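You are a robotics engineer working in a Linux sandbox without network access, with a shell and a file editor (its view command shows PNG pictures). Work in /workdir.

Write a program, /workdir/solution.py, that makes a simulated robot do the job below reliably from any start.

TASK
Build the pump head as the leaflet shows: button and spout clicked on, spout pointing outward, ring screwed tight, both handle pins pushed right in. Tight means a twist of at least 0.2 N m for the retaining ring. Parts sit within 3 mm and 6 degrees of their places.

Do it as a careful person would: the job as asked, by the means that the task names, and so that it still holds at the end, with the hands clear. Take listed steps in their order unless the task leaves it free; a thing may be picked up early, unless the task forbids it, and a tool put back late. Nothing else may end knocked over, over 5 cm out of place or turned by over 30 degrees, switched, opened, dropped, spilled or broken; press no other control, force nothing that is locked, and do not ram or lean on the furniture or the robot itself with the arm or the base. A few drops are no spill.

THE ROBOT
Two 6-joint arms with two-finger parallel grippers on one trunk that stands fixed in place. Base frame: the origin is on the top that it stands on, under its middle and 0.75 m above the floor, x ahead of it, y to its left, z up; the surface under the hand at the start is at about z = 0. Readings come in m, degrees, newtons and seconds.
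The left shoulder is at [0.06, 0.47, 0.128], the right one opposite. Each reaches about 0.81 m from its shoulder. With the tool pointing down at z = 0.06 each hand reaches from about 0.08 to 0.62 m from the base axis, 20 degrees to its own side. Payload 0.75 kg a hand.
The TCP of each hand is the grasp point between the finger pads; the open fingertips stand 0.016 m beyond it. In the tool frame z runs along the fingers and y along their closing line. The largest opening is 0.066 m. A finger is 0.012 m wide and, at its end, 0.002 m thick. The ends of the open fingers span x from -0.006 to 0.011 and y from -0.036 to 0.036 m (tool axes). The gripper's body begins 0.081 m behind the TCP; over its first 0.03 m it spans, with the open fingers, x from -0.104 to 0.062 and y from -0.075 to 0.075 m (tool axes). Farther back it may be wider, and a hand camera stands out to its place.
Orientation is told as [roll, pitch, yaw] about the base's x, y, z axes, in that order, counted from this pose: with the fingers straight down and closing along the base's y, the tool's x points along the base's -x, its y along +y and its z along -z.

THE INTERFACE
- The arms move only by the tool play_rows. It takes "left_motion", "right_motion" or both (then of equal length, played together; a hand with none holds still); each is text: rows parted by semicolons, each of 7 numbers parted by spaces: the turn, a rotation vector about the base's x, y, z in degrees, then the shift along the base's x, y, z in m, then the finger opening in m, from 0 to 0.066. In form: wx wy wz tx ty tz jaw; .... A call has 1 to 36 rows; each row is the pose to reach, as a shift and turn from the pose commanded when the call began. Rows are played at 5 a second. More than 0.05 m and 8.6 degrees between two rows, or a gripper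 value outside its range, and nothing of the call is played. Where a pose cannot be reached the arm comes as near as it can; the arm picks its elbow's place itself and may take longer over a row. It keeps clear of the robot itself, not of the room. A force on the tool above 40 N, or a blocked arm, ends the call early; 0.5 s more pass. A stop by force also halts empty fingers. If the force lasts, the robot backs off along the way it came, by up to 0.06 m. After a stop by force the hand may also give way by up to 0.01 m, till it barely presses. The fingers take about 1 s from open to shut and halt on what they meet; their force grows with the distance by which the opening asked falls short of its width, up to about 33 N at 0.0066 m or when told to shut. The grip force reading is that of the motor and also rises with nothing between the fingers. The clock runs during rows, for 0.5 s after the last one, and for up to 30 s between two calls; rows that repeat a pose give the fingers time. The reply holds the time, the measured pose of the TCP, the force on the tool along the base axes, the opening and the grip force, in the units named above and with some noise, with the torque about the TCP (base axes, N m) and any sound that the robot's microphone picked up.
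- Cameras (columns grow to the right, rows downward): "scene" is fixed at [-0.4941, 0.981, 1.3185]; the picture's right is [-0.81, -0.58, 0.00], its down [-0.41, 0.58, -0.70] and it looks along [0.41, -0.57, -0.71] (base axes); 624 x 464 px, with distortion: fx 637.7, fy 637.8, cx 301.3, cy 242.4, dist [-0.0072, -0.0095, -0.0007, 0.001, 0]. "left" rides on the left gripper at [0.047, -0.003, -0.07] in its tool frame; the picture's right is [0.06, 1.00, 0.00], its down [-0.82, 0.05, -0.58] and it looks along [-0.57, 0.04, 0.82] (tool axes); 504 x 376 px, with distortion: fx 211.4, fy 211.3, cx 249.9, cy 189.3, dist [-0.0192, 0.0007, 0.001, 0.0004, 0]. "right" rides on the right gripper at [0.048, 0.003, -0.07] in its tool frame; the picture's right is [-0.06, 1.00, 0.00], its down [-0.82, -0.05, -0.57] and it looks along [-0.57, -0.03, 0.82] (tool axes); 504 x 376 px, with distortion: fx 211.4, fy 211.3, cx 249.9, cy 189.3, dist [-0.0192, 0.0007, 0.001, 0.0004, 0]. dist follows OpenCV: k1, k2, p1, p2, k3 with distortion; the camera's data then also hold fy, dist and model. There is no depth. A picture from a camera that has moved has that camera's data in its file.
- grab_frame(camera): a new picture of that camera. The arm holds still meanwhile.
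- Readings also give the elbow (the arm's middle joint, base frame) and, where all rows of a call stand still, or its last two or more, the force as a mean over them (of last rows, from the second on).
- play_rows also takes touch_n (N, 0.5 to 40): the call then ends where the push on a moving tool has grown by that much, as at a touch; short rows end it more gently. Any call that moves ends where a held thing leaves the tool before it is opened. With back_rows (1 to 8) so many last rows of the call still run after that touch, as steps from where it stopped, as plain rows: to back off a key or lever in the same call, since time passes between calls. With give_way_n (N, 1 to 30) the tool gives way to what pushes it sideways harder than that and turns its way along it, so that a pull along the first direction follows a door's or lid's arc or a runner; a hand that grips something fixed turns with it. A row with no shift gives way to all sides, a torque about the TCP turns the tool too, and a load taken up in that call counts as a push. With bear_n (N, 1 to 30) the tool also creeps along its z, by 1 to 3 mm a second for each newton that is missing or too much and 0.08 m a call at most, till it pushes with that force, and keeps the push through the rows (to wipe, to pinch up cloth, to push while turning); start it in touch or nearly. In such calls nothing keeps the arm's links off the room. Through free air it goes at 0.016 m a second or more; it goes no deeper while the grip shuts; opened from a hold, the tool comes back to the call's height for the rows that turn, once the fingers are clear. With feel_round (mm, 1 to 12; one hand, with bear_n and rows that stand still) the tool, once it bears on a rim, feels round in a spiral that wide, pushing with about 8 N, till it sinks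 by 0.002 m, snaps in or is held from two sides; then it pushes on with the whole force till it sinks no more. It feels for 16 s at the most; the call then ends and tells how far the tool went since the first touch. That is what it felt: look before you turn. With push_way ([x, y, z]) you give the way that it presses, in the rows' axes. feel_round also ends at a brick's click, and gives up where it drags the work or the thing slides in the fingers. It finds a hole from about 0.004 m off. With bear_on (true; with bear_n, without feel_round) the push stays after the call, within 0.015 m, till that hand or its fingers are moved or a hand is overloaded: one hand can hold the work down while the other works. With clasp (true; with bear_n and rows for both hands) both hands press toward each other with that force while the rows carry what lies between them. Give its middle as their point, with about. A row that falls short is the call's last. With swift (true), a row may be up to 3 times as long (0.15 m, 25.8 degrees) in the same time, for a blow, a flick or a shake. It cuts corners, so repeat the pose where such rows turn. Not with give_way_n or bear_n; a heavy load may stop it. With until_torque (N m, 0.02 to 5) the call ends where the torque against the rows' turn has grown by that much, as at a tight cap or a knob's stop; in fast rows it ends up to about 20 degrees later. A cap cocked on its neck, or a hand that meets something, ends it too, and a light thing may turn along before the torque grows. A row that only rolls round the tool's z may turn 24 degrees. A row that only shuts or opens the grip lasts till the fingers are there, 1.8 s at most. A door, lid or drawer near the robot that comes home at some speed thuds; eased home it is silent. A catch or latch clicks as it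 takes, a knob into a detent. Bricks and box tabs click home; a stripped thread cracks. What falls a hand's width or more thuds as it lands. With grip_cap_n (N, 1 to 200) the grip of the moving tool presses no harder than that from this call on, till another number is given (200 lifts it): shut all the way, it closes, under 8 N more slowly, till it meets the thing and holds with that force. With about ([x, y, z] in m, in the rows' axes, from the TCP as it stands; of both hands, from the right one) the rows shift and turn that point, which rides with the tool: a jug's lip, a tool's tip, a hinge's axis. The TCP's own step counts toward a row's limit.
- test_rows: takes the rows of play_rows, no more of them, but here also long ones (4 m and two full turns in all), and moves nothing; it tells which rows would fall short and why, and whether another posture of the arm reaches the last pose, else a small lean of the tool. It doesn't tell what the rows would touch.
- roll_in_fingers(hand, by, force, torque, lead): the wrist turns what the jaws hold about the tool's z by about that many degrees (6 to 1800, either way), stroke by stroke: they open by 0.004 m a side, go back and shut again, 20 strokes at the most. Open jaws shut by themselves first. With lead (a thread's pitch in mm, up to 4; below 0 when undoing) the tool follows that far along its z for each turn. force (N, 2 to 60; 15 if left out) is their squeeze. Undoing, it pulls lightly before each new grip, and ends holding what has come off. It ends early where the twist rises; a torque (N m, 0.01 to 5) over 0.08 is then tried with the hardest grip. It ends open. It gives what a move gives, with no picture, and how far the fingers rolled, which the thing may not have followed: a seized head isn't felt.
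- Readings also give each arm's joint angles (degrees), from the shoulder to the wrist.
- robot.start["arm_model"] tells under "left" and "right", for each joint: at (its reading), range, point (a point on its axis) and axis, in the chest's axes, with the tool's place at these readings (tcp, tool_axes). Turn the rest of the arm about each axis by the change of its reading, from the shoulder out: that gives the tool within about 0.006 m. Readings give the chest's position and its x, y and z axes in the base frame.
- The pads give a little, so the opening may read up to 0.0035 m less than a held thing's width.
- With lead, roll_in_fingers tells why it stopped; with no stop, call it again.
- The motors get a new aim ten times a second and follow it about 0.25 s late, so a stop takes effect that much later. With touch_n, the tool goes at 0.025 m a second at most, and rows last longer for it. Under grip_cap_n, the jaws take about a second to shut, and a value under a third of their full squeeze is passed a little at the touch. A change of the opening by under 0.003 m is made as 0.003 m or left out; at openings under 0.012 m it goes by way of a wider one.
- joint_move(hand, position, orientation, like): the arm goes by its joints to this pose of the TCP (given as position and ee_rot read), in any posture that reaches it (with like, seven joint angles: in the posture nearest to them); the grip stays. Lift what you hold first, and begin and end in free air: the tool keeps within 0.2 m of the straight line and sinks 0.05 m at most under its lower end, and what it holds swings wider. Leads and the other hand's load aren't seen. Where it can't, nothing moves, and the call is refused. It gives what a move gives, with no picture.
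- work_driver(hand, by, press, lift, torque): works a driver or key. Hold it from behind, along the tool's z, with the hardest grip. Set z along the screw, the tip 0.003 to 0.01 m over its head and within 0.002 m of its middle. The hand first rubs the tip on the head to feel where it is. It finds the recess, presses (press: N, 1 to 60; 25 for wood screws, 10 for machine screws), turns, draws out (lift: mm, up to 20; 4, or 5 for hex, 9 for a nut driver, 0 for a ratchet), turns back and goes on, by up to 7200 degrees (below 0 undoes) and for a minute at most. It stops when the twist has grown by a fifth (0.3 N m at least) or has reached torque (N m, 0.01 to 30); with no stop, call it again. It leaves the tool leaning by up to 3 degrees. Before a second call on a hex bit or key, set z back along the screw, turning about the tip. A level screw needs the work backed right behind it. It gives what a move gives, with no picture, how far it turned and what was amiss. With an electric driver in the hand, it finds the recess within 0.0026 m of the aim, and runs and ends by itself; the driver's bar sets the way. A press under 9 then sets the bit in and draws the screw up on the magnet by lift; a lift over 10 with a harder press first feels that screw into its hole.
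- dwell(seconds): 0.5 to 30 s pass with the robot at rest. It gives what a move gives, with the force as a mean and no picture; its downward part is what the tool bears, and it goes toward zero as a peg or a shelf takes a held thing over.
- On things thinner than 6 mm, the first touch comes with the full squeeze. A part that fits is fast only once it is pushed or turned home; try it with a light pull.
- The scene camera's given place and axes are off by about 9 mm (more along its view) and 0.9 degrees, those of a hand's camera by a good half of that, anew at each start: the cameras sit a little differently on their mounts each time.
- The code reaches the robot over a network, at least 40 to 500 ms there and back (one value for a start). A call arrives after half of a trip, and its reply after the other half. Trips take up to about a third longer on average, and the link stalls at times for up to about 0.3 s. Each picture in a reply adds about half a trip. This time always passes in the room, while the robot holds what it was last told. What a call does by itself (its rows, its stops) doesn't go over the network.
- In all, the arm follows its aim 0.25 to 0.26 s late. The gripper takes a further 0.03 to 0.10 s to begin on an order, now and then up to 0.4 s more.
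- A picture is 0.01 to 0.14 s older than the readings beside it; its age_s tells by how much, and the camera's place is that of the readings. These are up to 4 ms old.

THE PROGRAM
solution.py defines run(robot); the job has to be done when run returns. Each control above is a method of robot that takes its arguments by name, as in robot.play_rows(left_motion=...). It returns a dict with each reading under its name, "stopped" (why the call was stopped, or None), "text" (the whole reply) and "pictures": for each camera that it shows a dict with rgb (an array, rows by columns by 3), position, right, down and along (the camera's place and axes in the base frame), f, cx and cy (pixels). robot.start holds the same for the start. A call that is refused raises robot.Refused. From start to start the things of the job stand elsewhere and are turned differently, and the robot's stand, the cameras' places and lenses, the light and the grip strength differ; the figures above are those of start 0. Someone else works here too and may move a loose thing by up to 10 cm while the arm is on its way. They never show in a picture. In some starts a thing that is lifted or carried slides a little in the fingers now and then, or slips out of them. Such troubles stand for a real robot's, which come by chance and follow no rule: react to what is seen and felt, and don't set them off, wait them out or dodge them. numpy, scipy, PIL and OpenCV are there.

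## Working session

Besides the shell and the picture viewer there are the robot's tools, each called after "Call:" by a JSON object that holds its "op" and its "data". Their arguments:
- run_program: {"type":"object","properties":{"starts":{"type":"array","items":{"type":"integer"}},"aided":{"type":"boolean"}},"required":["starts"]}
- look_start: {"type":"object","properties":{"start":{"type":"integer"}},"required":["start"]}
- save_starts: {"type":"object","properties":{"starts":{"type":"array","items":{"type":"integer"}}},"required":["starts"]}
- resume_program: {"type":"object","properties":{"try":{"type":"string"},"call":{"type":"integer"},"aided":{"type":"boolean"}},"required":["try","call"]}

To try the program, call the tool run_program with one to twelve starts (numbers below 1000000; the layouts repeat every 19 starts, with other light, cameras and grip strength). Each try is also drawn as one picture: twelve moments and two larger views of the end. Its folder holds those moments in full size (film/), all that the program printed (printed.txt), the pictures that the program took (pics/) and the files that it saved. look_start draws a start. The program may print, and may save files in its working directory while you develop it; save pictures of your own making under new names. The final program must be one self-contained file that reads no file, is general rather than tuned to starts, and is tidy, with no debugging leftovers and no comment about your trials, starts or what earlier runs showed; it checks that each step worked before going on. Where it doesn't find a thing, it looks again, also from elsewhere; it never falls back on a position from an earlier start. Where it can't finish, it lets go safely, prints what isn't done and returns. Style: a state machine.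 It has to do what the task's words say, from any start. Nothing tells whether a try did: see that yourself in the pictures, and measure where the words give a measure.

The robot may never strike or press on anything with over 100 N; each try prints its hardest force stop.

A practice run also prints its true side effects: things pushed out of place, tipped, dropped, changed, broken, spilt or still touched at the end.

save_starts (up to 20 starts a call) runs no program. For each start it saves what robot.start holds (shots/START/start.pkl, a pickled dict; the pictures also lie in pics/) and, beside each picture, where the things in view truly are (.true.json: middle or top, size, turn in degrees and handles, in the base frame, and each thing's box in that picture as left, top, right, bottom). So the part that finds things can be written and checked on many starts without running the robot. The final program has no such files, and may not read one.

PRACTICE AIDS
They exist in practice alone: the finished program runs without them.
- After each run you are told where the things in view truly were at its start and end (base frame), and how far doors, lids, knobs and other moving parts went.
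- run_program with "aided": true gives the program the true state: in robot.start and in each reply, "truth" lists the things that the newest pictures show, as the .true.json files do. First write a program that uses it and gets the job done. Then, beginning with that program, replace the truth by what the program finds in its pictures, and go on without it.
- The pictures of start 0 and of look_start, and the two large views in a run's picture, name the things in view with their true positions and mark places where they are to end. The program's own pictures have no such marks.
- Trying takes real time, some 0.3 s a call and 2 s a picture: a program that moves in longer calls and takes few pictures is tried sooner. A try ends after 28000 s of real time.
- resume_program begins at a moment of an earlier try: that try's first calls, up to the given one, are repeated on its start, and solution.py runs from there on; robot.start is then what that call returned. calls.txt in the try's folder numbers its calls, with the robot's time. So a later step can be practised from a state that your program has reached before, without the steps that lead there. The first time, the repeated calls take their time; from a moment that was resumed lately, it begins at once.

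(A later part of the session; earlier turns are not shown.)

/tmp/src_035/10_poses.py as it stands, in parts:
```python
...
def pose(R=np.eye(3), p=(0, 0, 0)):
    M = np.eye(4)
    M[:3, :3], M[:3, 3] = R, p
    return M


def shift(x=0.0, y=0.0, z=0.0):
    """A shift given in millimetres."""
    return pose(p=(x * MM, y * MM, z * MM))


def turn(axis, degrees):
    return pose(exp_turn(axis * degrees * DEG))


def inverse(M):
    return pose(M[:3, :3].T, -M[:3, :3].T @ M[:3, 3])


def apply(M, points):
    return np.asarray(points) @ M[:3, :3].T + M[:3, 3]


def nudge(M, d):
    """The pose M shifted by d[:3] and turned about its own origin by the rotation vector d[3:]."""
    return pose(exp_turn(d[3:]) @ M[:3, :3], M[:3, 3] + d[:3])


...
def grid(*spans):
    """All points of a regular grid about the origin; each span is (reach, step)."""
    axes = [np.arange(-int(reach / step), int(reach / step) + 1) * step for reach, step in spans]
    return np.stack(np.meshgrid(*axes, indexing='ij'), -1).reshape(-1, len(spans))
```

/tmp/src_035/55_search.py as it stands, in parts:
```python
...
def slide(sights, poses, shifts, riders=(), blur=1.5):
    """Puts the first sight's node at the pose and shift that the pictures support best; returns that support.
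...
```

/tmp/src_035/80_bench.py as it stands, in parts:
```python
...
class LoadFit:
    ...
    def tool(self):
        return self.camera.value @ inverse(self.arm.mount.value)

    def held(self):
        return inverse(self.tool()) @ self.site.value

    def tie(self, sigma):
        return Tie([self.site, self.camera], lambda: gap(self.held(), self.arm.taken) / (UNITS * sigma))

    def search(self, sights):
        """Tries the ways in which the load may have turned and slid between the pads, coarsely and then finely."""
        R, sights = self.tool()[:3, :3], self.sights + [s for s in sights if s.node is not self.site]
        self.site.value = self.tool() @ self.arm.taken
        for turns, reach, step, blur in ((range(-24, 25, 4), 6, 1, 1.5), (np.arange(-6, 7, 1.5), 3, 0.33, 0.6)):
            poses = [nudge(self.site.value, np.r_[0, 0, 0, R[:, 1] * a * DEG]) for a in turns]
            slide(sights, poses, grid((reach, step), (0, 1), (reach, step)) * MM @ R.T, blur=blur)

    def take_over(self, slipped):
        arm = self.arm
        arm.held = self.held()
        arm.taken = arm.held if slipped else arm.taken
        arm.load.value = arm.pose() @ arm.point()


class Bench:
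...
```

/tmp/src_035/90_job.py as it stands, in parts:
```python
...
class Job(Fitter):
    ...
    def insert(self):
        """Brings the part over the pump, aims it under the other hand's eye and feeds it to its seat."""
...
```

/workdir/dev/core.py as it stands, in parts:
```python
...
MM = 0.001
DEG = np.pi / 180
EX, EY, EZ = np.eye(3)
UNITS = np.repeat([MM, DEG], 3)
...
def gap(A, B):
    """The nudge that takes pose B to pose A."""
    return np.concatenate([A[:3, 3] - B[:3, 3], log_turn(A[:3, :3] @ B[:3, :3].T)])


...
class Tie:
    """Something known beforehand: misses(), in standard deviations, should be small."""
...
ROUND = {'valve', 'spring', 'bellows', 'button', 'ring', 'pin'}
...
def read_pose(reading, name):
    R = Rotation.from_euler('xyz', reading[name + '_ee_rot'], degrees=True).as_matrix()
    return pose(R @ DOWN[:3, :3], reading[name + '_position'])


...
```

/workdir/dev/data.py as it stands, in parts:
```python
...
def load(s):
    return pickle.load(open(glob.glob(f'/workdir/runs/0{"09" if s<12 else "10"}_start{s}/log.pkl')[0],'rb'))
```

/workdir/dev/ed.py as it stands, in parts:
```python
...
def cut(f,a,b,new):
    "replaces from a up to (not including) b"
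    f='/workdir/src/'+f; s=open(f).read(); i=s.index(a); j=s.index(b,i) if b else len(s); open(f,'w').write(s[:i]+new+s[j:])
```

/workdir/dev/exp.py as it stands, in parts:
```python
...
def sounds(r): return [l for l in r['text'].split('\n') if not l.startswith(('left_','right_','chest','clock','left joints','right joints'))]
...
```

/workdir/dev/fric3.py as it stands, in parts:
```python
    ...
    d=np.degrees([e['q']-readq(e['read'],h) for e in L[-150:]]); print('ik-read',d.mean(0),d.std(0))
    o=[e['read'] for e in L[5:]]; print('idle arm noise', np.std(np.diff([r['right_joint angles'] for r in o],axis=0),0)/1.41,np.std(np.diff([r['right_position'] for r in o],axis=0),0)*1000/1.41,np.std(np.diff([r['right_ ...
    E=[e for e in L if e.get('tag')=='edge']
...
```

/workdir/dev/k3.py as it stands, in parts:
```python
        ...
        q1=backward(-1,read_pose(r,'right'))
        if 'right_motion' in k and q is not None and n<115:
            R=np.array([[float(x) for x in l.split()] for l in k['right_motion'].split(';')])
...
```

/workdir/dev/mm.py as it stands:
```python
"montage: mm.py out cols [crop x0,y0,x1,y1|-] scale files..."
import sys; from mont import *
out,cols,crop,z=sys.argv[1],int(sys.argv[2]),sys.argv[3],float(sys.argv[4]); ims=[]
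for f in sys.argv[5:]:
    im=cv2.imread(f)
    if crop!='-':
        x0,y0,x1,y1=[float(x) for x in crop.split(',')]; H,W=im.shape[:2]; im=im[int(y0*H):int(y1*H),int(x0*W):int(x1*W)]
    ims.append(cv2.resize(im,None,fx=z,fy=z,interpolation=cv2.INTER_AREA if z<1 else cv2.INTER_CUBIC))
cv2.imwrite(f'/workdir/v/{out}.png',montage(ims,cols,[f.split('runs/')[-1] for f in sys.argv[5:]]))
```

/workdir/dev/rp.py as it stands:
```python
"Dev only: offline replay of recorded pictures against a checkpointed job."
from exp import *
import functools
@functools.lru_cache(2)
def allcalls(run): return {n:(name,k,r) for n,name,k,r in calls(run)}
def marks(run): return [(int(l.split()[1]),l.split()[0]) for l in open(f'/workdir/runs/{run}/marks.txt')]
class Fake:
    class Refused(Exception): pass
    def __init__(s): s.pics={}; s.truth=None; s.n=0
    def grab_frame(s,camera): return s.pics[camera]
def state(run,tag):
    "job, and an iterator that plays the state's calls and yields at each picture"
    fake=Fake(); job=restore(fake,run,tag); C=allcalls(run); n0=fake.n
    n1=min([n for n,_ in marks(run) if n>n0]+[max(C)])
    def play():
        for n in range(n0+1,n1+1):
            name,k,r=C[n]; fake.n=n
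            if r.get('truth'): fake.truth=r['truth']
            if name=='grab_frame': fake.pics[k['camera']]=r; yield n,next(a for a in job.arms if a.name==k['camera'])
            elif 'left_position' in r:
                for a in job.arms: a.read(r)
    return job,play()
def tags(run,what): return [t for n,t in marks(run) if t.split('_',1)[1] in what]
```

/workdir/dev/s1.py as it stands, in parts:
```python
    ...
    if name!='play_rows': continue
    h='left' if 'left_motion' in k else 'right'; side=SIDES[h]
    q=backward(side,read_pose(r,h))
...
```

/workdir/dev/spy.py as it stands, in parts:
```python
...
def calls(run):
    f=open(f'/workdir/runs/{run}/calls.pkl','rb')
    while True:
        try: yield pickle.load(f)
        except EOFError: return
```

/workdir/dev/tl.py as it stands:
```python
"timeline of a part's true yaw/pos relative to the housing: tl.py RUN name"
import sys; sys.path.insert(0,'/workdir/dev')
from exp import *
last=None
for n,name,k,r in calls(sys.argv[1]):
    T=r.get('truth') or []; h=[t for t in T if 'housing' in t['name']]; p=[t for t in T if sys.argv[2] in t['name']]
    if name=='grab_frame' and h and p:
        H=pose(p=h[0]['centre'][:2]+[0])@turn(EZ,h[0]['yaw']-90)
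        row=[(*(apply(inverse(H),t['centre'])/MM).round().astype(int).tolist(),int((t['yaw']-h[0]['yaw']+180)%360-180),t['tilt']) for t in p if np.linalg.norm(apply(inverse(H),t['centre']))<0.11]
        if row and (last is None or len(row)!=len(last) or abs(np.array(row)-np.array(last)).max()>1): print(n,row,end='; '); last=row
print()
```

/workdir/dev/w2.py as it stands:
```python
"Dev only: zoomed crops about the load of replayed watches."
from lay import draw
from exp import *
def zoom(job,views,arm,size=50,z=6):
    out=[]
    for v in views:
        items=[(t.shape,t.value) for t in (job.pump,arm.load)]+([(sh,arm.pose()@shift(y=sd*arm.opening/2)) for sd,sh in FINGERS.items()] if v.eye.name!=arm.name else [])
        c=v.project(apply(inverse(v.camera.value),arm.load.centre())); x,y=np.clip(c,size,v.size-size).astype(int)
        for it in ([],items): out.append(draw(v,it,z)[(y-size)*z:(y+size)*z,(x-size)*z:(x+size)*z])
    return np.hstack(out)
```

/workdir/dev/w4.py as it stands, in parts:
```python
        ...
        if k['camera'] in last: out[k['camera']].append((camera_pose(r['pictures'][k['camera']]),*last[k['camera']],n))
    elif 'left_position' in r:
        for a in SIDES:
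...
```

View /workdir/v/a.png

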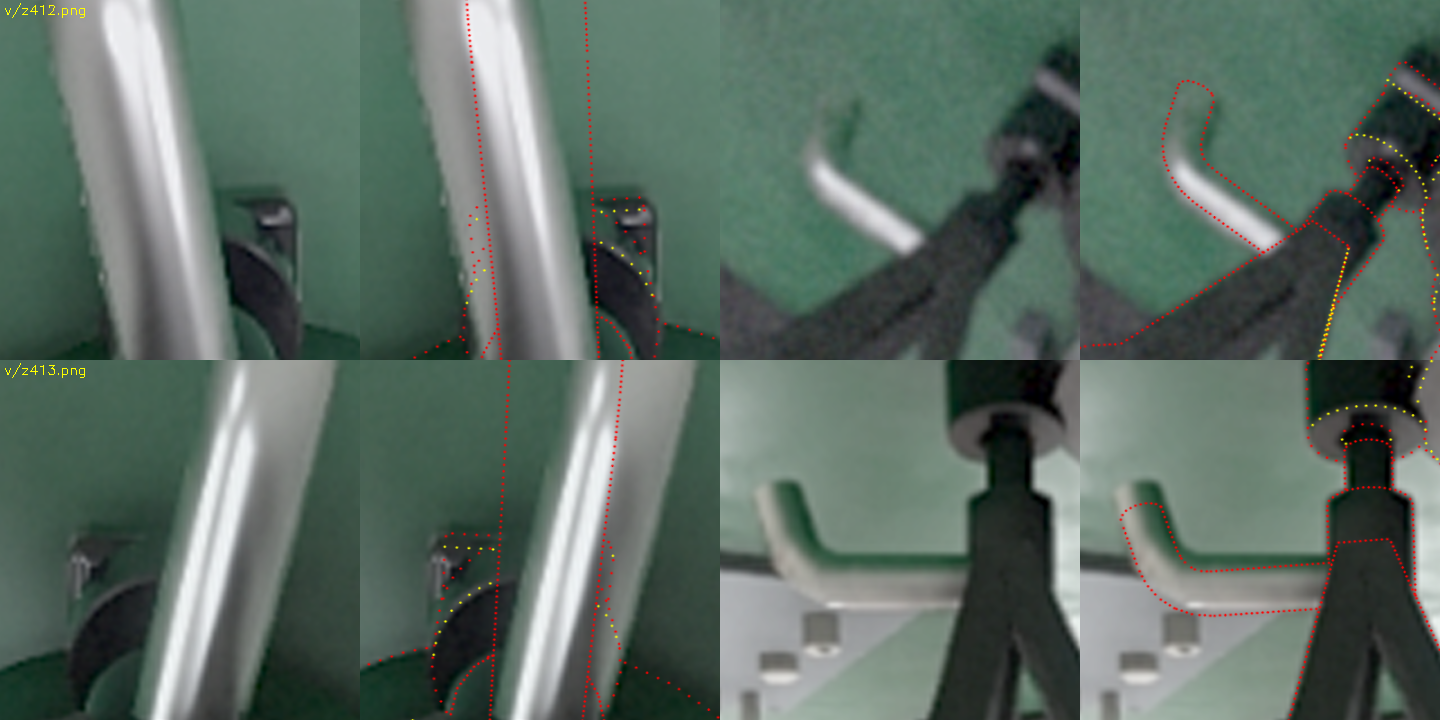

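```bash
cd /workdir/dev; export OMP_NUM_THREADS=1 OPENBLAS_NUM_THREADS=1; PYTHONPATH=. python3 - <<'EOF'
from ed import *
cut('80_bench.py',"    def tie(self, sigma):","    def take_over",'''    def tie(self, sigma):
        """The tie that keeps the load where it was taken; it yields most about the axis of the grip's site."""
        def misses():
            d, axis = gap(self.held(), self.arm.taken), self.arm.taken[:3, 2]
            return np.r_[d[:3], d[3:] - 0.6 * axis * (axis @ d[3:])] / (UNITS * sigma)
        return Tie([self.site, self.camera], misses)

    def search(self, sights):
        """Tries the ways in which the load may have turned and slid between the pads, coarsely and then finely."""
        R, sights = self.tool()[:3, :3], self.sights + [s for s in sights if s.node is not self.site]
        self.site.value = self.tool() @ self.arm.taken
        for turns, reach, step, blur in ((range(-24, 25, 4), 6, 1, 1.5), (np.arange(-6, 7, 1.5), 3, 0.33, 0.6)):
            if self.arm.load.kind not in ROUND:
                slide(sights, [self.site.value @ turn(EZ, a) for a in range(-18, 19)], np.zeros((1, 3)))
            poses = [nudge(self.site.value, np.r_[0, 0, 0, R[:, 1] * a * DEG]) for a in turns]
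            slide(sights, poses, grid((reach, step), (0, 1), (reach, step)) * MM @ R.T, blur=blur)

''')
EOF
(cd ..; python3 build.py); N=3 python3 w1.py $(cd ../runs; ls -d 035_start*) spout | awk 'NR%3==0 || /med/' | cut -c1-150
```

```text
start11 442 spout   out  13.0 err [-0.4 -0.9  0.5] tilt  0.2/2 yaw -1.8 sc [44 47 28 52 37  0] gain [0 0] held [ 0.5  0.8 -0.4 -0.4]
start12 397 spout   out  12.9 err [ 0.5 -0.2 -0.1] tilt  1.6/1 yaw -1.1 sc [52 45 43 65 52  0] gain [0 0] held [ 0.1 -3.2 -1.8  7.2]
start13 410 spout   out  13.7 err [-0.2  0.5 -1. ] tilt  0.3/1 yaw  1.7 sc [33 35 38 50 51  0] gain [0 0] held [ 0.   0.1 -0.1  0.8]
start14 383 spout   out  13.2 err [-0.4  1.1  1.7] tilt  0.2/1 yaw  0.4 sc [52 45 46 44 49 80] gain [0 0] held [-1.6  1.3 -1.7 -0.8]
start15 412 spout   out  13.3 err [-0.1  1.1  1.6] tilt  0.2/2 yaw  1.4 sc [39 45 32 35 52 75] gain [0 0] held [ 1.  -0.2 -0.4 -7.5]
start16 378 spout   out  13.7 err [-0.9  0.7  2. ] tilt  0.3/3 yaw  1.1 sc [45 35 25 41 48 62] gain [0 0] held [ 0.4 -3.7 -0.8  1.9]
start17 399 spout   out  12.9 err [-0.3  0.5  0.5] tilt  0.5/1 yaw  0.5 sc [35 41 42 55 52  0] gain [0 0] held [ 1.2 -0.1 -2.6 -3.8]
start18 413 spout   out  13.0 err [-0.5 -0.7 -0.1] tilt  1.5/2 yaw -0.7 sc [50 45 36 50 63  0] gain [0 0] held [-0.8  1.1 -1.7  9.1]
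_start5 451 spout   out  12.3 err [-0.5 -1.1  0.5] tilt  0.5/2 yaw -3.3 sc [25 37 36 45 41 34] gain [0 0] held [ 0.5  0.7 -0.4  2.7]
_start9 419 spout   out  14.5 err [-0.1  1.2  0.9] tilt  0.2/1 yaw  0.0 sc [44 38 36 43 40 87] gain [0 0] held [-0.6  0.6 -0.4  0.2]
30 med [0.46 0.95 0.74 0.86 1.1 ] p80 [0.83 1.22 1.42 1.53 1.73] p95 [1.22 1.41 1.82 2.01 2.76]
```

```bash
cd /workdir; for s in 5 9 11 12 13 14 15 16 18; do echo "--- $s"; awk '/pinch \[.pinch/{p=1} p' runs/035_start$s/log.txt | grep "measure\|^pinch" | sed 's/paint.*true/true/; s/measure pin//' | cut -c1-170; done; python3 dev/tl.py 035_start5 pin | tail -c 400;  python3 dev/tl.py 035_start12 pin | tail -c 400; python3 dev/tl.py 035_start13 pin | tail -c 500
```

```text
--- 5
     off [-1.  -0.7 10.2 -0.7 -0.1  0. ] sc [0.59 0.59] true (277 73 35 y-84 t95) (275 -34 35 y93 t93) | (274 16 27 y-91 t0)
     off [ 0.1  1.3  2.4 -0.5  0.2  0. ] sc [0.72 0.84] true (277 73 35 y-84 t95) (275 -34 35 y93 t93) | (274 16 27 y-91 t0)
pinch: a pin still stands out
     off [-1.   0.6  0.2  0.8  0.1  0.1] sc [0.67 0.65] true (276 68 35 y-83 t93) (274 -28 35 y94 t93) | (274 20 27 y-91 t0)
     off [ 1.1  1.3  0.4 -0.5  0.  -0. ] sc [0.59 0.7 ] true (276 68 35 y-83 t93) (274 -28 35 y94 t93) | (274 20 27 y-91 t0)
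--- 9
     off [ 0.2  0.2  5.8 -0.5  0.5  0.1] sc [0.65 0.53] true (251 49 35 y-84 t93) (251 -55 35 y91 t94) | (251 -1 27 y-90 t0)
     off [-0.4 -0.3  2.3  0.1 -0.8 -0. ] sc [0.63 0.62] true (251 49 35 y-84 t93) (251 -55 35 y91 t94) | (251 -1 27 y-90 t0)
pinch: a pin still stands out
     off [ 0.1  0.3 -0.6 -0.7  0.1  0. ] sc [0.8  0.55] true (252 45 35 y-82 t93) (251 -51 35 y65 t92) | (251 -3 27 y-90 t0)
     off [-0.7 -0.2  0.3  0.3  0.9 -0.1] sc [0.63 0.66] true (252 45 35 y-82 t93) (251 -51 35 y65 t92) | (251 -3 27 y-90 t0)
--- 11
     off [-0.2 -0.1 -0.6  0.2 -0.4 -0.1] sc [0.78 0.66] true (265 49 35 y-86 t93) (265 -47 35 y93 t93) | (266 0 27 y89 t0)
     off [ 0.3  0.9 -0.3  0.6  0.5  0. ] sc [0.53 0.51] true (265 49 35 y-86 t93) (265 -47 35 y93 t93) | (266 0 27 y89 t0)
--- 12
     off [-0.3  0.2  0.1 -0.4 -0.7 -0.1] sc [0.75 0.84] true (267 48 35 y-81 t93) (265 -52 35 y91 t93) | (267 -1 27 y89 t0)
     off [ 0.9  0.1  3.2  0.5 -0.1  0.1] sc [0.57 0.69] true (267 48 35 y-81 t93) (265 -52 35 y91 t93) | (267 -1 27 y89 t0)
pinch: a pin still stands out
     off [-0.1  0.1 -1.1  0.  -0.2 -0. ] sc [0.68 0.78] true (267 46 35 y-85 t93) (265 -49 35 y91 t92) | (267 -2 27 y89 t0)
     off [ 1.1 -0.2 -0.2  0.6  0.4 -0. ] sc [0.64 0.69] true (267 46 35 y-85 t93) (265 -49 35 y91 t92) | (267 -2 27 y89 t0)
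--- 13
    measure !! the pin is not where it was pin off [-1.4 -1.1  6.   0.3 -0.8  0. ] sc [0.4  0.13] true (305 -27 31 y-91 t106) (302 -140 35 y87 t93) | (303 -93 27 y-92 t0)
pinch: the pin is not where it was
     off [-1.  -1.1  7.8 -0.2  0.4 -0. ] sc [0.57 0.47] true (304 -37 35 y-15 t93) (302 -141 35 y93 t93) | (302 -92 27 y-91 t0)
     off [ 1.4 -0.7  1.1 -0.4  0.9  0.1] sc [0.26 0.65] true (304 -39 35 y-7 t93) (301 -136 35 y88 t93) | (302 -88 27 y-92 t0)
     off [-0.9 -1.1  1.8  0.3  0.2 -0. ] sc [0.57 0.39] true (304 -39 35 y-7 t93) (301 -136 35 y88 t93) | (302 -88 27 y-92 t0)
pinch: a pin still stands out
     off [ 0.2  0.5  0.6 -1.1  0.4  0. ] sc [0.52 0.45] true (289 -38 35 y-2 t93) (295 -136 35 y5 t92) | (291 -88 27 y-86 t0)
     off [ 0.8 -1.2  2.7  0.4 -0.5 -0. ] sc [0.53 0.31] true (289 -38 35 y-2 t93) (295 -136 35 y5 t92) | (291 -88 27 y-86 t0)
pinch: a pin still stands out
     off [ 1.1 -0.6  0.9 -0.8  0.3  0.1] sc [0.27 0.62] true (288 -38 35 y0 t93) (295 -133 35 y9 t93) | (291 -86 27 y-86 t0)
     off [-0.9 -0.4  0.4  0.8  0.3  0. ] sc [0.56 0.34] true (288 -38 35 y0 t93) (295 -133 35 y9 t93) | (291 -86 27 y-86 t0)
--- 14
     off [-0.2  0.9 -0.4  0.2 -0.4  0. ] sc [0.87 0.62] true (254 50 35 y-83 t93) (253 -49 35 y93 t93) | (254 1 27 y89 t0)
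     off [ 1.   0.1  2.1  0.3 -0.   0. ] sc [0.65 0.59] true (254 50 35 y-83 t93) (253 -49 35 y93 t93) | (254 1 27 y89 t0)
pinch: a pin still stands out
     off [-1.2  0.1 -0.3 -0.3 -0.6  0. ] sc [0.82 0.6 ] true (253 51 35 y-86 t93) (253 -45 35 y97 t92) | (254 2 27 y90 t0)
     off [ 0.1 -0.1 -0.8  0.2  0.2  0. ] sc [0.68 0.56] true (253 51 35 y-86 t93) (253 -45 35 y97 t92) | (254 2 27 y90 t0)
--- 15
     off [-0.9  0.2 -0.  -0.4  0.2  0. ] sc [0.81 0.32] true (273 47 35 y-172 t92) (273 -50 35 y98 t93) | (274 -1 27 y90 t0)
     off [ 0.   0.6  1.2  0.8 -0.2  0. ] sc [0.74 0.5 ] true (273 47 35 y-172 t92) (273 -50 35 y98 t93) | (274 -1 27 y90 t0)
--- 16
     off [-0.2  1.3  1.4 -0.7 -0.3 -0.1] sc [0.81 0.35] true (248 -49 35 y94 t93) (248 51 35 y-174 t93) | (249 2 27 y90 t0)
     off [-0.5  0.1  3.1  0.   0.8  0. ] sc [0.54 0.49] true (248 -49 35 y94 t93) (248 51 35 y-174 t93) | (249 2 27 y90 t0)
pinch: a pin still stands out
     off [ 0.7  1.2 -0.5 -0.4 -0.5 -0.1] sc [0.84 0.35] true (248 -48 35 y80 t93) (250 48 35 y-177 t93) | (249 0 27 y89 t0)
     off [ 0.1  1.  -0.   0.5  0.3  0. ] sc [0.53 0.43] true (248 -48 35 y80 t93) (250 48 35 y-177 t93) | (249 0 27 y89 t0)
--- 18
     off [-0.2  1.1  0.2 -0.2 -0.5  0. ] sc [0.84 0.62] true (268 51 35 y-82 t93) (268 -45 35 y96 t93) | (268 3 27 y90 t0)
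     off [ 0.1  0.1 -0.9 -0.   0.2  0. ] sc [0.56 0.6 ] true (268 51 35 y-82 t93) (268 -45 35 y96 t93) | (268 3 27 y90 t0)
, 34, 1, 95), (1, 61, 36, -154, 90)]; 648 [(-2, -59, 34, 2, 95), (0, 56, 35, -165, 91)]; 652 [(-2, -59, 34, 2, 95), (0, 56, 35, -179, 94)]; 665 [(-2, -59, 41, 5, 95), (-1, 57, 42, 179, 95)]; 668 [(-3, -59, 37, -8, 95), (-1, 57, 37, -169, 95)]; 672 [(-2, -60, 34, 1, 95), (0, 56, 35, -178, 95)]; 700 [(-2, -57, 35, 7, 95), (-2, 50, 35, -176, 93)]; 738 [(-1, -48, 35, 8, 93), (-1, 48, 35, -175, 93)]; 
56, 35, 103, 93), (0, -62, 35, 121, 90)]; 604 [(-1, 56, 35, 103, 93), (0, -58, 36, 113, 90)]; 608 [(-1, 56, 35, 104, 93), (0, -58, 34, 2, 95)]; 624 [(-1, 56, 39, 102, 93), (0, -58, 38, 9, 96)]; 628 [(-1, 56, 38, 112, 94), (0, -58, 40, -3, 94)]; 632 [(-1, 56, 35, 108, 93), (0, -58, 34, 3, 95)]; 663 [(-1, 49, 35, -170, 93), (-1, -51, 35, 2, 93)]; 703 [(-1, 48, 35, -174, 93), (-1, -47, 35, 2, 92)]; 
938 [(-1, 47, 35, -177, 93)]; 944 [(0, -80, 36, 86, 91), (-1, 47, 35, -177, 93)]; 951 [(1, -75, 35, 85, 91), (-1, 47, 35, -177, 93)]; 954 [(0, -70, 38, 87, 91), (-1, 48, 35, -159, 92)]; 957 [(0, -62, 36, 85, 91), (-1, 48, 35, -173, 92)]; 960 [(-1, -55, 36, 86, 91), (-1, 49, 35, -175, 93)]; 964 [(-1, -55, 35, 76, 93), (-1, 49, 35, -176, 93)]; 997 [(0, -49, 35, 85, 93), (-1, 48, 35, -180, 93)]; 1033 [(-1, -50, 35, 84, 93), (-1, 48, 35, 91, 92)]; 1069 [(0, -48, 35, 86, 93), (-1, 47, 35, 95, 93)]; 
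```

```bash
cd /workdir; grep "pinch" runs/035_start5/marks.txt runs/035_start15/marks.txt; cat > dev/pf.py <<'EOF'
"two-hand calls of a run"
import sys; sys.path.insert(0,'/workdir/dev')
from exp import *
prev=None
for n,name,k,r in calls(sys.argv[1]):
    if name=='grab_frame': continue
    if 'left_motion' in k and 'right_motion' in k:
        if prev[0]!=n-1 or not prev[2]: print(' before',(np.array(prev[1]['left_position'])*1000).round(1),(np.array(prev[1]['right_position'])*1000).round(1))
        print(n,*[(np.array(r[s+'_position'])*1000).round(1) for s in SIDES],'gap %.1f'%(1000*np.linalg.norm(np.subtract(r['left_position'],r['right_position']))),r['left_contact_force'],r['right_contact_force'],[l for l in sounds(r) if 'heard' in l or 'short' in l or 'reach' in l])
    prev=n,r,'left_motion' in k and 'right_motion' in k
EOF
python3 dev/pf.py 035_start5;  python3 dev/pf.py 035_start15; python3 dev/pf.py 035_start13
```

```text
runs/035_start5/marks.txt:672_pinch 672
runs/035_start5/marks.txt:705_pinch 705
runs/035_start15/marks.txt:632_pinch 632
 before [276.7 104.9  49.6] [271.9 -72.4  42.9]
688 [275.8  98.6  53.7] [269.7 -66.3  46.4] gap 165.2 [-2.3, 4.6, 0.9] [-1.0, -2.1, 2.0] []
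689 [275.2  90.   59.6] [266.8 -57.1  52.5] gap 147.5 [-2.3, 4.5, 1.8] [-5.2, -5.1, -0.6] []
690 [272.8  79.4  66.5] [262.  -46.5  59.4] gap 126.6 [-2.3, 3.2, 1.3] [-2.4, -4.0, 0.7] []
691 [272.8  79.5  66.6] [261.9 -46.9  59.3] gap 127.1 [-0.9, 1.0, -0.3] [-1.9, -3.0, -3.0] []
 before [276.  102.2  49.5] [272.9 -68.   42.6]
724 [274.5  96.8  52.7] [270.1 -63.2  44.5] gap 160.3 [-2.8, 6.2, 1.2] [-3.2, -6.7, 0.3] []
725 [273.5  88.8  58.1] [266.9 -56.1  48.5] gap 145.4 [-3.7, 4.5, 0.2] [-3.5, -6.3, 1.0] []
726 [269.8  78.9  64.2] [262.6 -44.6  55.6] gap 124.0 [-3.2, 5.7, 0.9] [-3.3, -5.7, 0.1] []
727 [265.3  65.3  72.7] [255.7 -29.2  65.9] gap 95.2 [-3.1, 4.4, 0.4] [-2.1, -3.4, 1.1] []
728 [265.4  65.2  73. ] [255.8 -29.2  65.9] gap 95.2 [-0.1, -0.4, -2.2] [-0.8, -0.4, -2.2] []
 before [268.2  84.2  44.9] [270.5 -84.9  46.7]
653 [265.7  77.9  48.4] [268.5 -79.2  49.8] gap 157.1 [-5.2, 4.9, 0.2] [-4.3, -6.3, 0.2] []
654 [262.3  70.   52.2] [264.9 -69.9  55.5] gap 140.0 [-2.3, 4.6, 0.8] [-2.9, -5.1, 1.2] []
655 [257.8  59.9  57.2] [260.  -58.9  62.7] gap 118.9 [-2.4, 5.1, -0.3] [-3.6, -6.2, -1.3] []
656 [258.   59.9  57.3] [260.1 -58.8  62.8] gap 118.8 [-0.1, 0.5, -1.9] [-0.1, -0.1, -1.7] []
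 before [304.7  -3.2  44.9] [ 302.7 -185.    47.7]
887 [299.9  -9.6  48.2] [ 302.3 -179.    50.3] gap 169.4 [-1.4, 3.9, 1.4] [-3.0, -3.5, 0.7] []
888 [292.7 -19.4  53.4] [ 300.4 -170.5   54.1] gap 151.3 [-3.5, 6.7, 1.4] [-3.3, -5.8, 1.2] []
889 [283.  -32.2  60.4] [ 296.8 -159.    59. ] gap 127.6 [-2.5, 6.0, 0.8] [-3.8, -3.8, 0.7] []
890 [282.9 -31.9  60.6] [ 297.  -158.5   59.3] gap 127.4 [-2.5, 3.5, -1.9] [1.8, 1.3, -0.1] []
 before [303.1  -4.5  44.9] [ 300.8 -177.8   47.7]
983 [297.4 -11.1  47.2] [ 301.4 -172.    51.1] gap 161.0 [-1.4, 3.0, 2.4] [-2.6, -3.7, 1.4] []
984 [290.5 -19.9  51.6] [ 299.5 -163.1   55.8] gap 143.5 [-2.5, 5.4, 0.7] [-4.3, -6.1, 0.6] []
985 [280.8 -32.3  59.7] [ 296.5 -152.2   61.4] gap 120.9 [-5.0, 8.8, -0.1] [-2.9, -4.5, 0.8] []
986 [266.9 -48.7  68.9] [ 292.5 -136.2   70.8] gap 91.2 [-1.2, 4.6, 0.1] [-3.1, -4.5, 0.4] []
987 [267.4 -48.3  68.7] [ 292.4 -136.3   70.7] gap 91.5 [-0.6, 1.9, -2.6] [-1.1, -0.3, -1.3] []
 before [306.   -5.4  44.7] [ 300.  -166.5   47.6]
1021 [305.9  -5.9  44. ] [ 301.8 -166.    47.6] gap 160.2 [-3.8, 16.1, 0.5] [-5.1, -13.2, 0.3] []
1022 [305.8  -5.7  43.2] [ 304.1 -165.7   48.3] gap 160.1 [-1.1, 20.0, 2.7] [-2.0, -18.5, 3.0] []
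1023 [306.2  -5.6  42.9] [ 305.8 -165.6   47.9] gap 160.1 [-3.9, 27.8, 0.7] [-5.5, -26.1, 1.2] []
1024 [298.2 -16.7  47.4] [ 304.2 -155.2   52.5] gap 138.7 [-1.5, 15.9, 1.3] [-3.2, -16.2, 0.8] []
1025 [298.7 -16.6  47.4] [ 304.7 -155.5   52.4] gap 139.1 [0.5, -0.6, -1.7] [1.7, -0.7, 0.0] []
 before [286.2  -4.6  45.4] [ 298.3 -171.    45. ]
1057 [286.2  -4.9  45.5] [ 298.7 -170.2   45. ] gap 165.8 [-1.7, 13.5, 2.0] [-2.5, -13.1, 1.5] []
1058 [286.1  -5.   44.6] [ 299.1 -170.1   44.2] gap 165.6 [-1.3, 17.9, 2.1] [-3.6, -18.0, 0.5] []
1059 [286.3  -5.1  44.6] [ 299.6 -170.    43.7] gap 165.4 [-3.7, 24.7, 3.0] [-4.2, -24.0, 1.3] []
1060 [286.3  -5.1  43.3] [ 301.  -169.8   43.7] gap 165.4 [-6.6, 34.1, 2.7] [-0.3, -29.4, 1.5] []
1061 [286.7  -4.6  43.1] [ 301.7 -169.8   43.8] gap 165.9 [1.2, -1.4, -0.5] [3.1, -1.7, 0.9] []
```

```bash
cd /workdir; export OMP_NUM_THREADS=1 OPENBLAS_NUM_THREADS=1; for s in 11 13; do echo "--- $s"; awk '/insert \[.handle/{p=1} /arrange \[.pin/{p=0} p' runs/035_start$s/log.txt | grep "watch\|measure\|^insert" | sed 's/sc \[[^]]*\]//' | cut -c1-130 | awk 'NR<9 || !/watch/ || NR%9==0'; done; cd dev; N=3 python3 w1.py $(cd ../runs; ls -d 035_start*) handle | awk 'NR%3==0 || /med/' | cut -c1-150
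```

```text
--- 11
    watch 493 [-0.6 -0.4 63.5  0.2  0.4  0.8]  true (247 -55 98 y150 t0) | (266 -22 27 y149 t0)
    watch 496 [-1.  -0.9 24.5  0.2  0.2  0.2]  true (247 -55 60 y149 t0) | (266 -22 27 y149 t0)
    watch 500 [-0.6  0.2 19.3  0.3  0.2 -0. ]  true (246 -54 55 y149 t0) | (266 -22 27 y149 t0)
    watch 503 [ 1.  -0.1 15.8 -0.2 -0.8 -0.2]  true (247 -52 51 y149 t2) | (266 -22 27 y149 t0)
    watch 506 [-0.6  0.4 18.8  0.   0.1  0.1]  true (246 -54 54 y149 t1) | (266 -22 27 y149 t0)
    watch 509 [ 1.4  0.7 15.5 -0.1 -0.6 -0.4]  true (247 -52 51 y149 t1) | (266 -22 27 y149 t0)
    watch 514 [ 0.7 -1.3 18.7 -0.   0.1 -0.2]  true (248 -53 54 y150 t1) | (266 -22 27 y149 t0)
    watch 517 [ 0.4 -1.2 15.9  0.2 -0.3 -0.4]  true (248 -54 51 y150 t1) | (266 -22 27 y149 t0)
    watch 521 [ 1.9  1.8 19.   0.  -0.3  0. ]  true (246 -51 54 y150 t1) | (266 -22 27 y149 t0)
insert: the handle does not go in
    watch 563 [ 0.   0.2 25.2  0.5 -0.   0.2]  true (247 -49 61 y148 t1) | (267 -18 27 y148 t0)
    watch 600 [ 4.2  1.1 15.2 -0.1 -0.4 -0.1]  true (248 -45 51 y147 t2) | (267 -18 27 y148 t0)
insert: the handle does not go in
    watch 638 [ 0.6  0.3 16.4  0.1 -0.4  0.1]  true (247 -49 51 y147 t1) | (268 -18 27 y148 t0)
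    measure handle off [0.3 0.4 0.7 0.8 1.5 0.3]  paint 0.90 true (250 -44 36 y148 t0) | (268 -16 27 y148 t0)
--- 13
    watch 463 [-0.2 -0.8 64.3 -0.5 -0.1 -0.4]  true (183 -132 99 y150 t1) | (203 -99 27 y151 t0)
    watch 466 [ 0.  -0.1 24.1  0.3  0.2 -0.4]  true (183 -131 60 y150 t0) | (203 -99 27 y151 t0)
    watch 477 [-0.2 -0.2 17.2  0.4 -0.2  0.3]  true (184 -132 55 y151 t1) | (203 -99 27 y151 t0)
    watch 482 [ 1.2 -0.1 18.5  0.4 -0.2  0.3]  true (184 -131 56 y151 t1) | (203 -99 27 y151 t0)
    watch 485 [ 0.1 -0.4 11.5 -0.   0.3 -0.1]  true (184 -131 50 y150 t1) | (203 -99 27 y151 t0)
    watch !! the housing is not where it was 488 [ 0.  -0.7 11.5 -0.   0.3 -0.1]  true (183 -132 42 y150 t1) | (202 -99 27 y151 t0
insert: the housing is not where it was
    watch 518 [ 0.2 -0.5 67.  -0.8 -0.4  1.2]  true (184 -131 102 y151 t1) | (202 -99 27 y151 t0)
    watch 521 [-0.2 -0.2 23.6  0.2  0.4 -0.1]  true (183 -131 59 y149 t0) | (202 -99 27 y151 t0)
    watch 551 [ 1.9  1.2 18.4 -0.2  0.1  0. ]  true (183 -127 54 y149 t0) | (203 -98 27 y150 t0)
    watch 592 [ 2.5 -1.3 19.2  0.2 -0.2 -0.2]  true (186 -128 57 y149 t1) | (203 -98 27 y150 t0)
insert: the handle does not go in
    watch 632 [-0.7 -3.2 19.3 -5.  -0.7  0. ]  true (187 -132 55 y151 t5) | (204 -98 27 y151 t0)
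    watch 665 [-3.   1.1 18.9 -0.  -0.2  0.1]  true (182 -132 56 y150 t1) | (204 -98 27 y151 t0)
insert: the handle does not go in
    watch 702 [ 0.6  1.3 18.1  3.7  1.  -0.6]  true (186 -129 57 y150 t1) | (205 -97 27 y151 t0)
    measure handle off [ 0.1  0.3 -1.3 -0.3  0.   0.9]  paint 0.83 true (189 -125 36 y151 t0) | (205 -97 27 y151 t0)
start11 500 handle  out  19.3 err [-1.1 -0.9 -0.7] tilt  0.4/0 yaw  0.4 sc [36 40 47 40 59 32] gain [0 0] held [ 0.7  0.5 -0.5  0.1]
start11 567 handle  out  19.0 err [-0.3 -0.3 -1.3] tilt  0.6/1 yaw  0.7 sc [39 38 49 43 33  0] gain [0 0] held [ 1.2  0.9 -0.4  0.6]
start11 635 handle  out  19.2 err [-1.  -1.6 -0. ] tilt  0.2/1 yaw  1.1 sc [42 37 48 40 41  0] gain [0 0] held [ 0.6  0.3 -3.1  0.1]
start12 457 handle  out  18.3 err [-0.7 -1.2 -0.7] tilt  0.2/0 yaw  1.3 sc [38 43 56 56 51  0] gain [0 0] held [-0.5  1.3 -0.2  0.1]
start13 477 handle  out  17.4 err [-0.2 -0.6 -2.6] tilt  0.1/1 yaw -0.4 sc [14 34 48 31 45 31] gain [0 0] held [-1.   2.3  0.2  0.4]
start13 524 handle  out  18.2 err [-1.5 -0.2 -0.8] tilt  0.4/1 yaw  1.1 sc [32 37 49 32 41 39] gain [0 0] held [-1.   2.4  0.6  0.4]
start13 622 handle  out  18.3 err [-0.8 -0.  -0.9] tilt  0.3/0 yaw -1.0 sc [31 36 52 42 27  0] gain [0 0] held [-1.1  2.1  2.1  0.2]
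start13 705 handle  out  19.0 err [-0.6  0.8 -3.3] tilt  1.0/3 yaw -1.1 sc [25 35 34 34 60 47] gain [0 0] held [-0.8  6.9 -3.7  0. ]
start14 448 handle  out  18.6 err [-0.1 -0.3 -1.4] tilt  0.2/0 yaw  0.2 sc [37 37 61 55  0 58] gain [0 0] held [ 0.   0.7  0.5 -0. ]
start15 472 handle  out  18.7 err [-1.   0.9 -0.5] tilt  0.1/0 yaw -1.0 sc [32 44 57 31 37  0] gain [0 0] held [1.1 1.3 0.5 0.2]
start16 445 handle  out  19.9 err [0.1 0.4 0.9] tilt  0.3/0 yaw  0.8 sc [41 34 54 49  0 74] gain [0 0] held [-0.9  0.5  0.1  0. ]
start17 477 handle  out  19.5 err [-0.5  0.8 -0.6] tilt  0.1/0 yaw -1.2 sc [39 33 51 49 57  0] gain [0 0] held [-0.8  1.1  0.4  0.4]
start18 458 handle  out  18.6 err [-0.2 -0.1 -1.2] tilt  0.4/0 yaw  0.2 sc [33 39 62 53  0 88] gain [0 0] held [ 0.2  0.9  0.5 -0.1]
_start5 508 handle  out  18.3 err [-0.6 -0.3 -0.9] tilt  0.1/0 yaw -0.6 sc [30 36 48 40 79  0] gain [0 0] held [-0.8  1.1  0.7  0.6]
_start9 499 handle  out  19.4 err [0.1 0.1 0.4] tilt  0.1/0 yaw  0.1 sc [50 36 35 53 69 81] gain [0 0] held [ 0.2  0.6 -0.2 -0.2]
45 med [0.43 0.49 0.46 0.31 0.48] p80 [0.97 0.85 0.9  0.52 1.01] p95 [1.16 1.47 2.38 0.89 1.17]
```

```bash
cd /workdir; cat > dev/pl.py <<'EOF'
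"pin inserts of a run: estimated offset against truth in the housing's frame"
import sys,re; sys.path.insert(0,'/workdir/dev')
from exp import *
run=sys.argv[1]; lo,hi=(int(sys.argv[2]),int(sys.argv[3])) if len(sys.argv)>2 else (0,1e9); C={n:r.get('truth') for n,name,k,r in calls(run)}; on=False
for l in open(f'/workdir/runs/{run}/log.txt'):
    if l.startswith('=='):
        n=int(l.split()[1]); on="['pin" in l and lo<=n<=hi
        if on and ('insert' in l or 'check' in l): print('\n=',n,l.split()[4],end=': ')
    elif on and l.strip().startswith('watch') and '!!' not in l:
        n=int(l.split()[1]); off=np.array(re.search(r'\[([^]]*)\]',l).group(1).split(),float); T=(C[n] or [])+(C[n-1] or [])
        h=[t for t in T if 'housing' in t['name']][0]; H=pose(p=h['centre'][:2]+[0])@turn(EZ,h['yaw']-90)@shift(-0.4)
        P=[(apply(inverse(H),t['centre'])/MM,t) for t in T if 'pin' in t['name']]
        hd=[t for t in T if 'carrying' in t['name']]
        if off[2]<40 and P and abs(off[1])<9:
            p,t=min(P,key=lambda p:abs(abs(p[0][1])-47.5-off[2])+abs(p[0][0]))
            print('%d o%.0f(%.0f,%.0f,%.0f t%d)'%(n,off[2],p[0],abs(p[1])-47.5,p[2]-35.3,t['tilt']-90)+('' if not hd or abs(hd[0]['yaw']-h['yaw'])<2 else 'H%d'%(hd[0]['yaw']-h['yaw'])),end=' ')
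    elif on and not l.startswith('   '): print('\n',l.strip(),end='')
print()
EOF
python3 dev/pl.py 035_start14; python3 dev/pl.py 035_start17 0 1000
```

```text
= 485 insert: 499 o33(-2,32,1 t1) 508 o27(0,26,-0 t1) 511 o20(-0,19,-0 t1) 514 o13(-1,13,2 t1) 517 o7(-1,6,1 t1) 
= 519 check: 
= 555 insert: 569 o31(1,32,2 t-1) 580 o27(-2,27,2 t0) 588 o24(-1,26,1 t-1) 591 o26(-1,28,2 t0) 594 o22(-4,24,4 t0) 597 o21(-4,24,3 t0) 608 o27(-7,30,5 t0) 618 o26(-5,28,5 t0) 627 o26(-4,29,4 t0) 630 o21(-5,24,2 t0) 633 o20(-4,24,3 t0) 644 o26(-3,30,4 t0) 654 o27(-4,31,4 t0) 664 o26(-4,29,5 t0) 674 o27(-5,30,5 t0) 677 o22(-5,24,4 t0) 680 o20(-5,24,3 t0) 684 o27(-3,31,6 t0) 694 o27(-3,31,8 t0) 704 o26(-2,29,6 t0) 714 o27(-2,30,8 t0) 717 o20(-3,23,5 t0) 720 o20(-4,24,5 t0) 731 o27(-6,30,5 t0) 741 o27(-6,30,5 t0) 751 o27(-7,30,5 t0) 761 o27(-7,31,6 t0) 764 o21(-7,24,6 t0) 767 o20(-7,23,5 t0) 
 insert: the pin does not go in
= 771 insert: 787 o32(-1,31,-0 t0) 792 o27(2,27,-1 t0) 795 o23(0,23,-1 t0) 799 o27(-1,28,4 t-1) 803 o26(-3,26,4 t1) 807 o26(-3,27,4 t1) 810 o23(-4,24,4 t1) 814 o27(-5,27,-1 t0) 817 o23(-5,24,-3 t1) 821 o27(-0,28,2 t1) 824 o26(1,27,3 t1) 832 o27(2,29,3 t0) 835 o22(4,23,1 t1) 839 o27(-3,28,4 t0) 849 o27(-5,28,3 t1) 852 o22(-4,23,3 t0) 855 o22(-5,24,4 t1) 
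 insert: the pin does not go in
= 859 insert: 874 o33(-0,33,-0 t1) 878 o27(-1,27,-0 t1) 881 o20(0,20,-0 t1) 884 o12(-0,13,2 t1) 887 o9(0,9,-0 t5) 
= 889 check: 
 pinch: a pin still stands out

= 526 insert: 541 o37(11,40,-12 t4) 546 o27(9,30,-16 t1) 549 o23(9,25,-17 t1) 556 o26(8,28,-16 t1) 559 o22(7,24,-16 t1) 562 o22(8,25,-17 t0) 565 o27(7,30,-17 t1) 568 o23(8,25,-18 t1) 573 o25(8,28,-14 t0) 578 o27(9,29,-14 t1) 581 o22(9,24,-14 t1) 584 o21(9,25,-15 t1) 588 o28(9,31,-17 t1) 593 o26(10,28,-18 t1) 596 o22(10,24,-19 t1) 599 o21(11,24,-18 t1) 
 insert: the pin does not go in
= 603 insert: 619 o33(0,34,-0 t0) 625 o27(-2,28,-1 t1) 628 o24(-2,24,-1 t0) 637 o27(2,27,3 t1) 640 o23(0,23,2 t0) 643 o26(1,25,-3 t0) 649 o27(1,28,-1 t4) 652 o22(-1,22,-2 t4) 655 o18(-1,18,-0 t4) 659 o26(-3,27,4 t4) 663 o27(-2,28,3 t0) 666 o22(-2,22,2 t0) 669 o13(-4,15,2 t0) 672 o10(-5,11,2 t0)H2 
= 674 check: 
= 713 insert: 728 o32(2,32,1 t-1)H2 734 o26(-1,26,1 t1)H2 737 o21(-1,20,-0 t2)H2 740 o13(-2,13,-0 t2) 743 o9(-3,11,1 t2) 
= 745 check: 
 pinch: the pin is not where it was
= 844 insert: 857 o34(-2,33,1 t2)H5 863 o27(-2,28,-0 t2)H5 873 o25(-0,26,1 t2)H5 880 o27(-1,28,-0 t2)H5 883 o24(-0,25,-0 t1)H4 889 o28(0,28,2 t3)H4 894 o27(-2,28,1 t2)H4 897 o24(-2,24,1 t2)H4 908 o28(0,29,-0 t2)H4 913 o27(0,28,-1 t2)H4 916 o24(-2,24,-1 t1)H3 921 o26(-4,25,1 t2)H3 930 o27(-4,26,-0 t2)H3 933 o24(-3,23,-1 t2)H3 943 o27(1,26,2 t2)H3 952 o27(1,27,2 t2)H3 955 o24(0,24,1 t2)H3 
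 insert: the pin does not go in
= 959 insert: 974 o31(-0,31,1 t2)H3 978 o27(-1,27,-3 t2)H3 981 o24(-2,24,-4 t2)H2 987 o27(-3,25,2 t2)H2 990 o24(-3,24,2 t1)H2 994 o27(2,28,-0 t2)H2 997 o21(2,21,-0 t2)H2 1000 o14(2,14,-0 t2)H2 1003 o11(2,11,-1 t2)H2 
```

```bash
cd /workdir/dev; export OMP_NUM_THREADS=1 OPENBLAS_NUM_THREADS=1; PIC="566 569 580 594 538 541 546" N=6 python3 w1.py 035_start14 035_start17 pin | awk '($1=="start14" && $2>555 && $2<600) || ($1=="start17" && $2<560)' | cut -c1-150; cd ..; python3 dev/mm.py a 1 - 0.62 v/w580.png v/w546.png > /dev/null
```

```text
start14 566 pin     out  34.4 err [-0.5  0.5  0.6] tilt 89.2/88 yaw  0.5 sc [58 55 46 53 65 46] gain [0 0] held [-0.6  0.3 -0.   0.1]
start14 569 pin     out  31.1 err [-0.8  0.8 -1. ] tilt 89.2/89 yaw  0.5 sc [56 51 61 59 64 79] gain [0 3] held [-0.4 -0.6  0.7 -0.2]
start14 580 pin     out  26.7 err [2.3 0.2 0.4] tilt 89.9/90 yaw  0.7 sc [46 48 64 38 27 15] gain [0 0] held [-0.1 -1.   0.7  0.1]
start14 588 pin     out  24.8 err [ 1.8  1.1 -1.4] tilt 89.1/89 yaw  0.5 sc [44 45 63 46 31  7] gain [0 0] held [-0.7  0.1  0.8 -0. ]
start14 591 pin     out  26.5 err [ 1.6  1.7 -1.5] tilt 89.9/90 yaw  0.0 sc [44 42 63 52 37 54] gain [0 0] held [-0.7  0.1  0.8 -0.1]
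start14 594 pin     out  22.2 err [ 2.7  1.5 -2.2] tilt 89.7/90 yaw -0.2 sc [41 42 62 55 37  0] gain [0 0] held [-0.6 -0.1  0.8 -0. ]
start17 537 pin     out  24.7 err [-11.4  -8.7  12.6] tilt 90.2/94 yaw -1.0 sc [46 17 48 28 81 24] gain [0 0] held [-0.2  0.1  0.6  0.6]
start17 541 pin     out  36.9 err [-9.2 -3.5 15.9] tilt 92.9/94 yaw -1.0 sc [48  9 44 45 44 20] gain [0 9] held [ 2.7 -3.3 -2.6  1. ]
start17 546 pin     out  27.1 err [-9.2 -2.9 16.3] tilt 90.4/91 yaw -1.1 sc [43  8 35 38 34 22] gain [0 0] held [ 2.6 -3.3 -2.5  1.1]
start17 549 pin     out  21.5 err [-9.1 -4.1 16.3] tilt 89.5/91 yaw -1.1 sc [40  8 44 49 33 19] gain [0 4] held [ 1.3 -3.  -1.8  1.4]
start17 556 pin     out  24.6 err [-8.4 -4.  16. ] tilt 89.6/91 yaw -1.0 sc [41  7 39 38 44 21] gain [0 0] held [ 1.3 -3.  -1.8  1.3]
start17 559 pin     out  20.8 err [-8.7 -3.7 16.1] tilt 89.5/91 yaw -0.6 sc [39  7 46 37 42 21] gain [0 0] held [ 1.3 -3.  -1.8  1.5]
```

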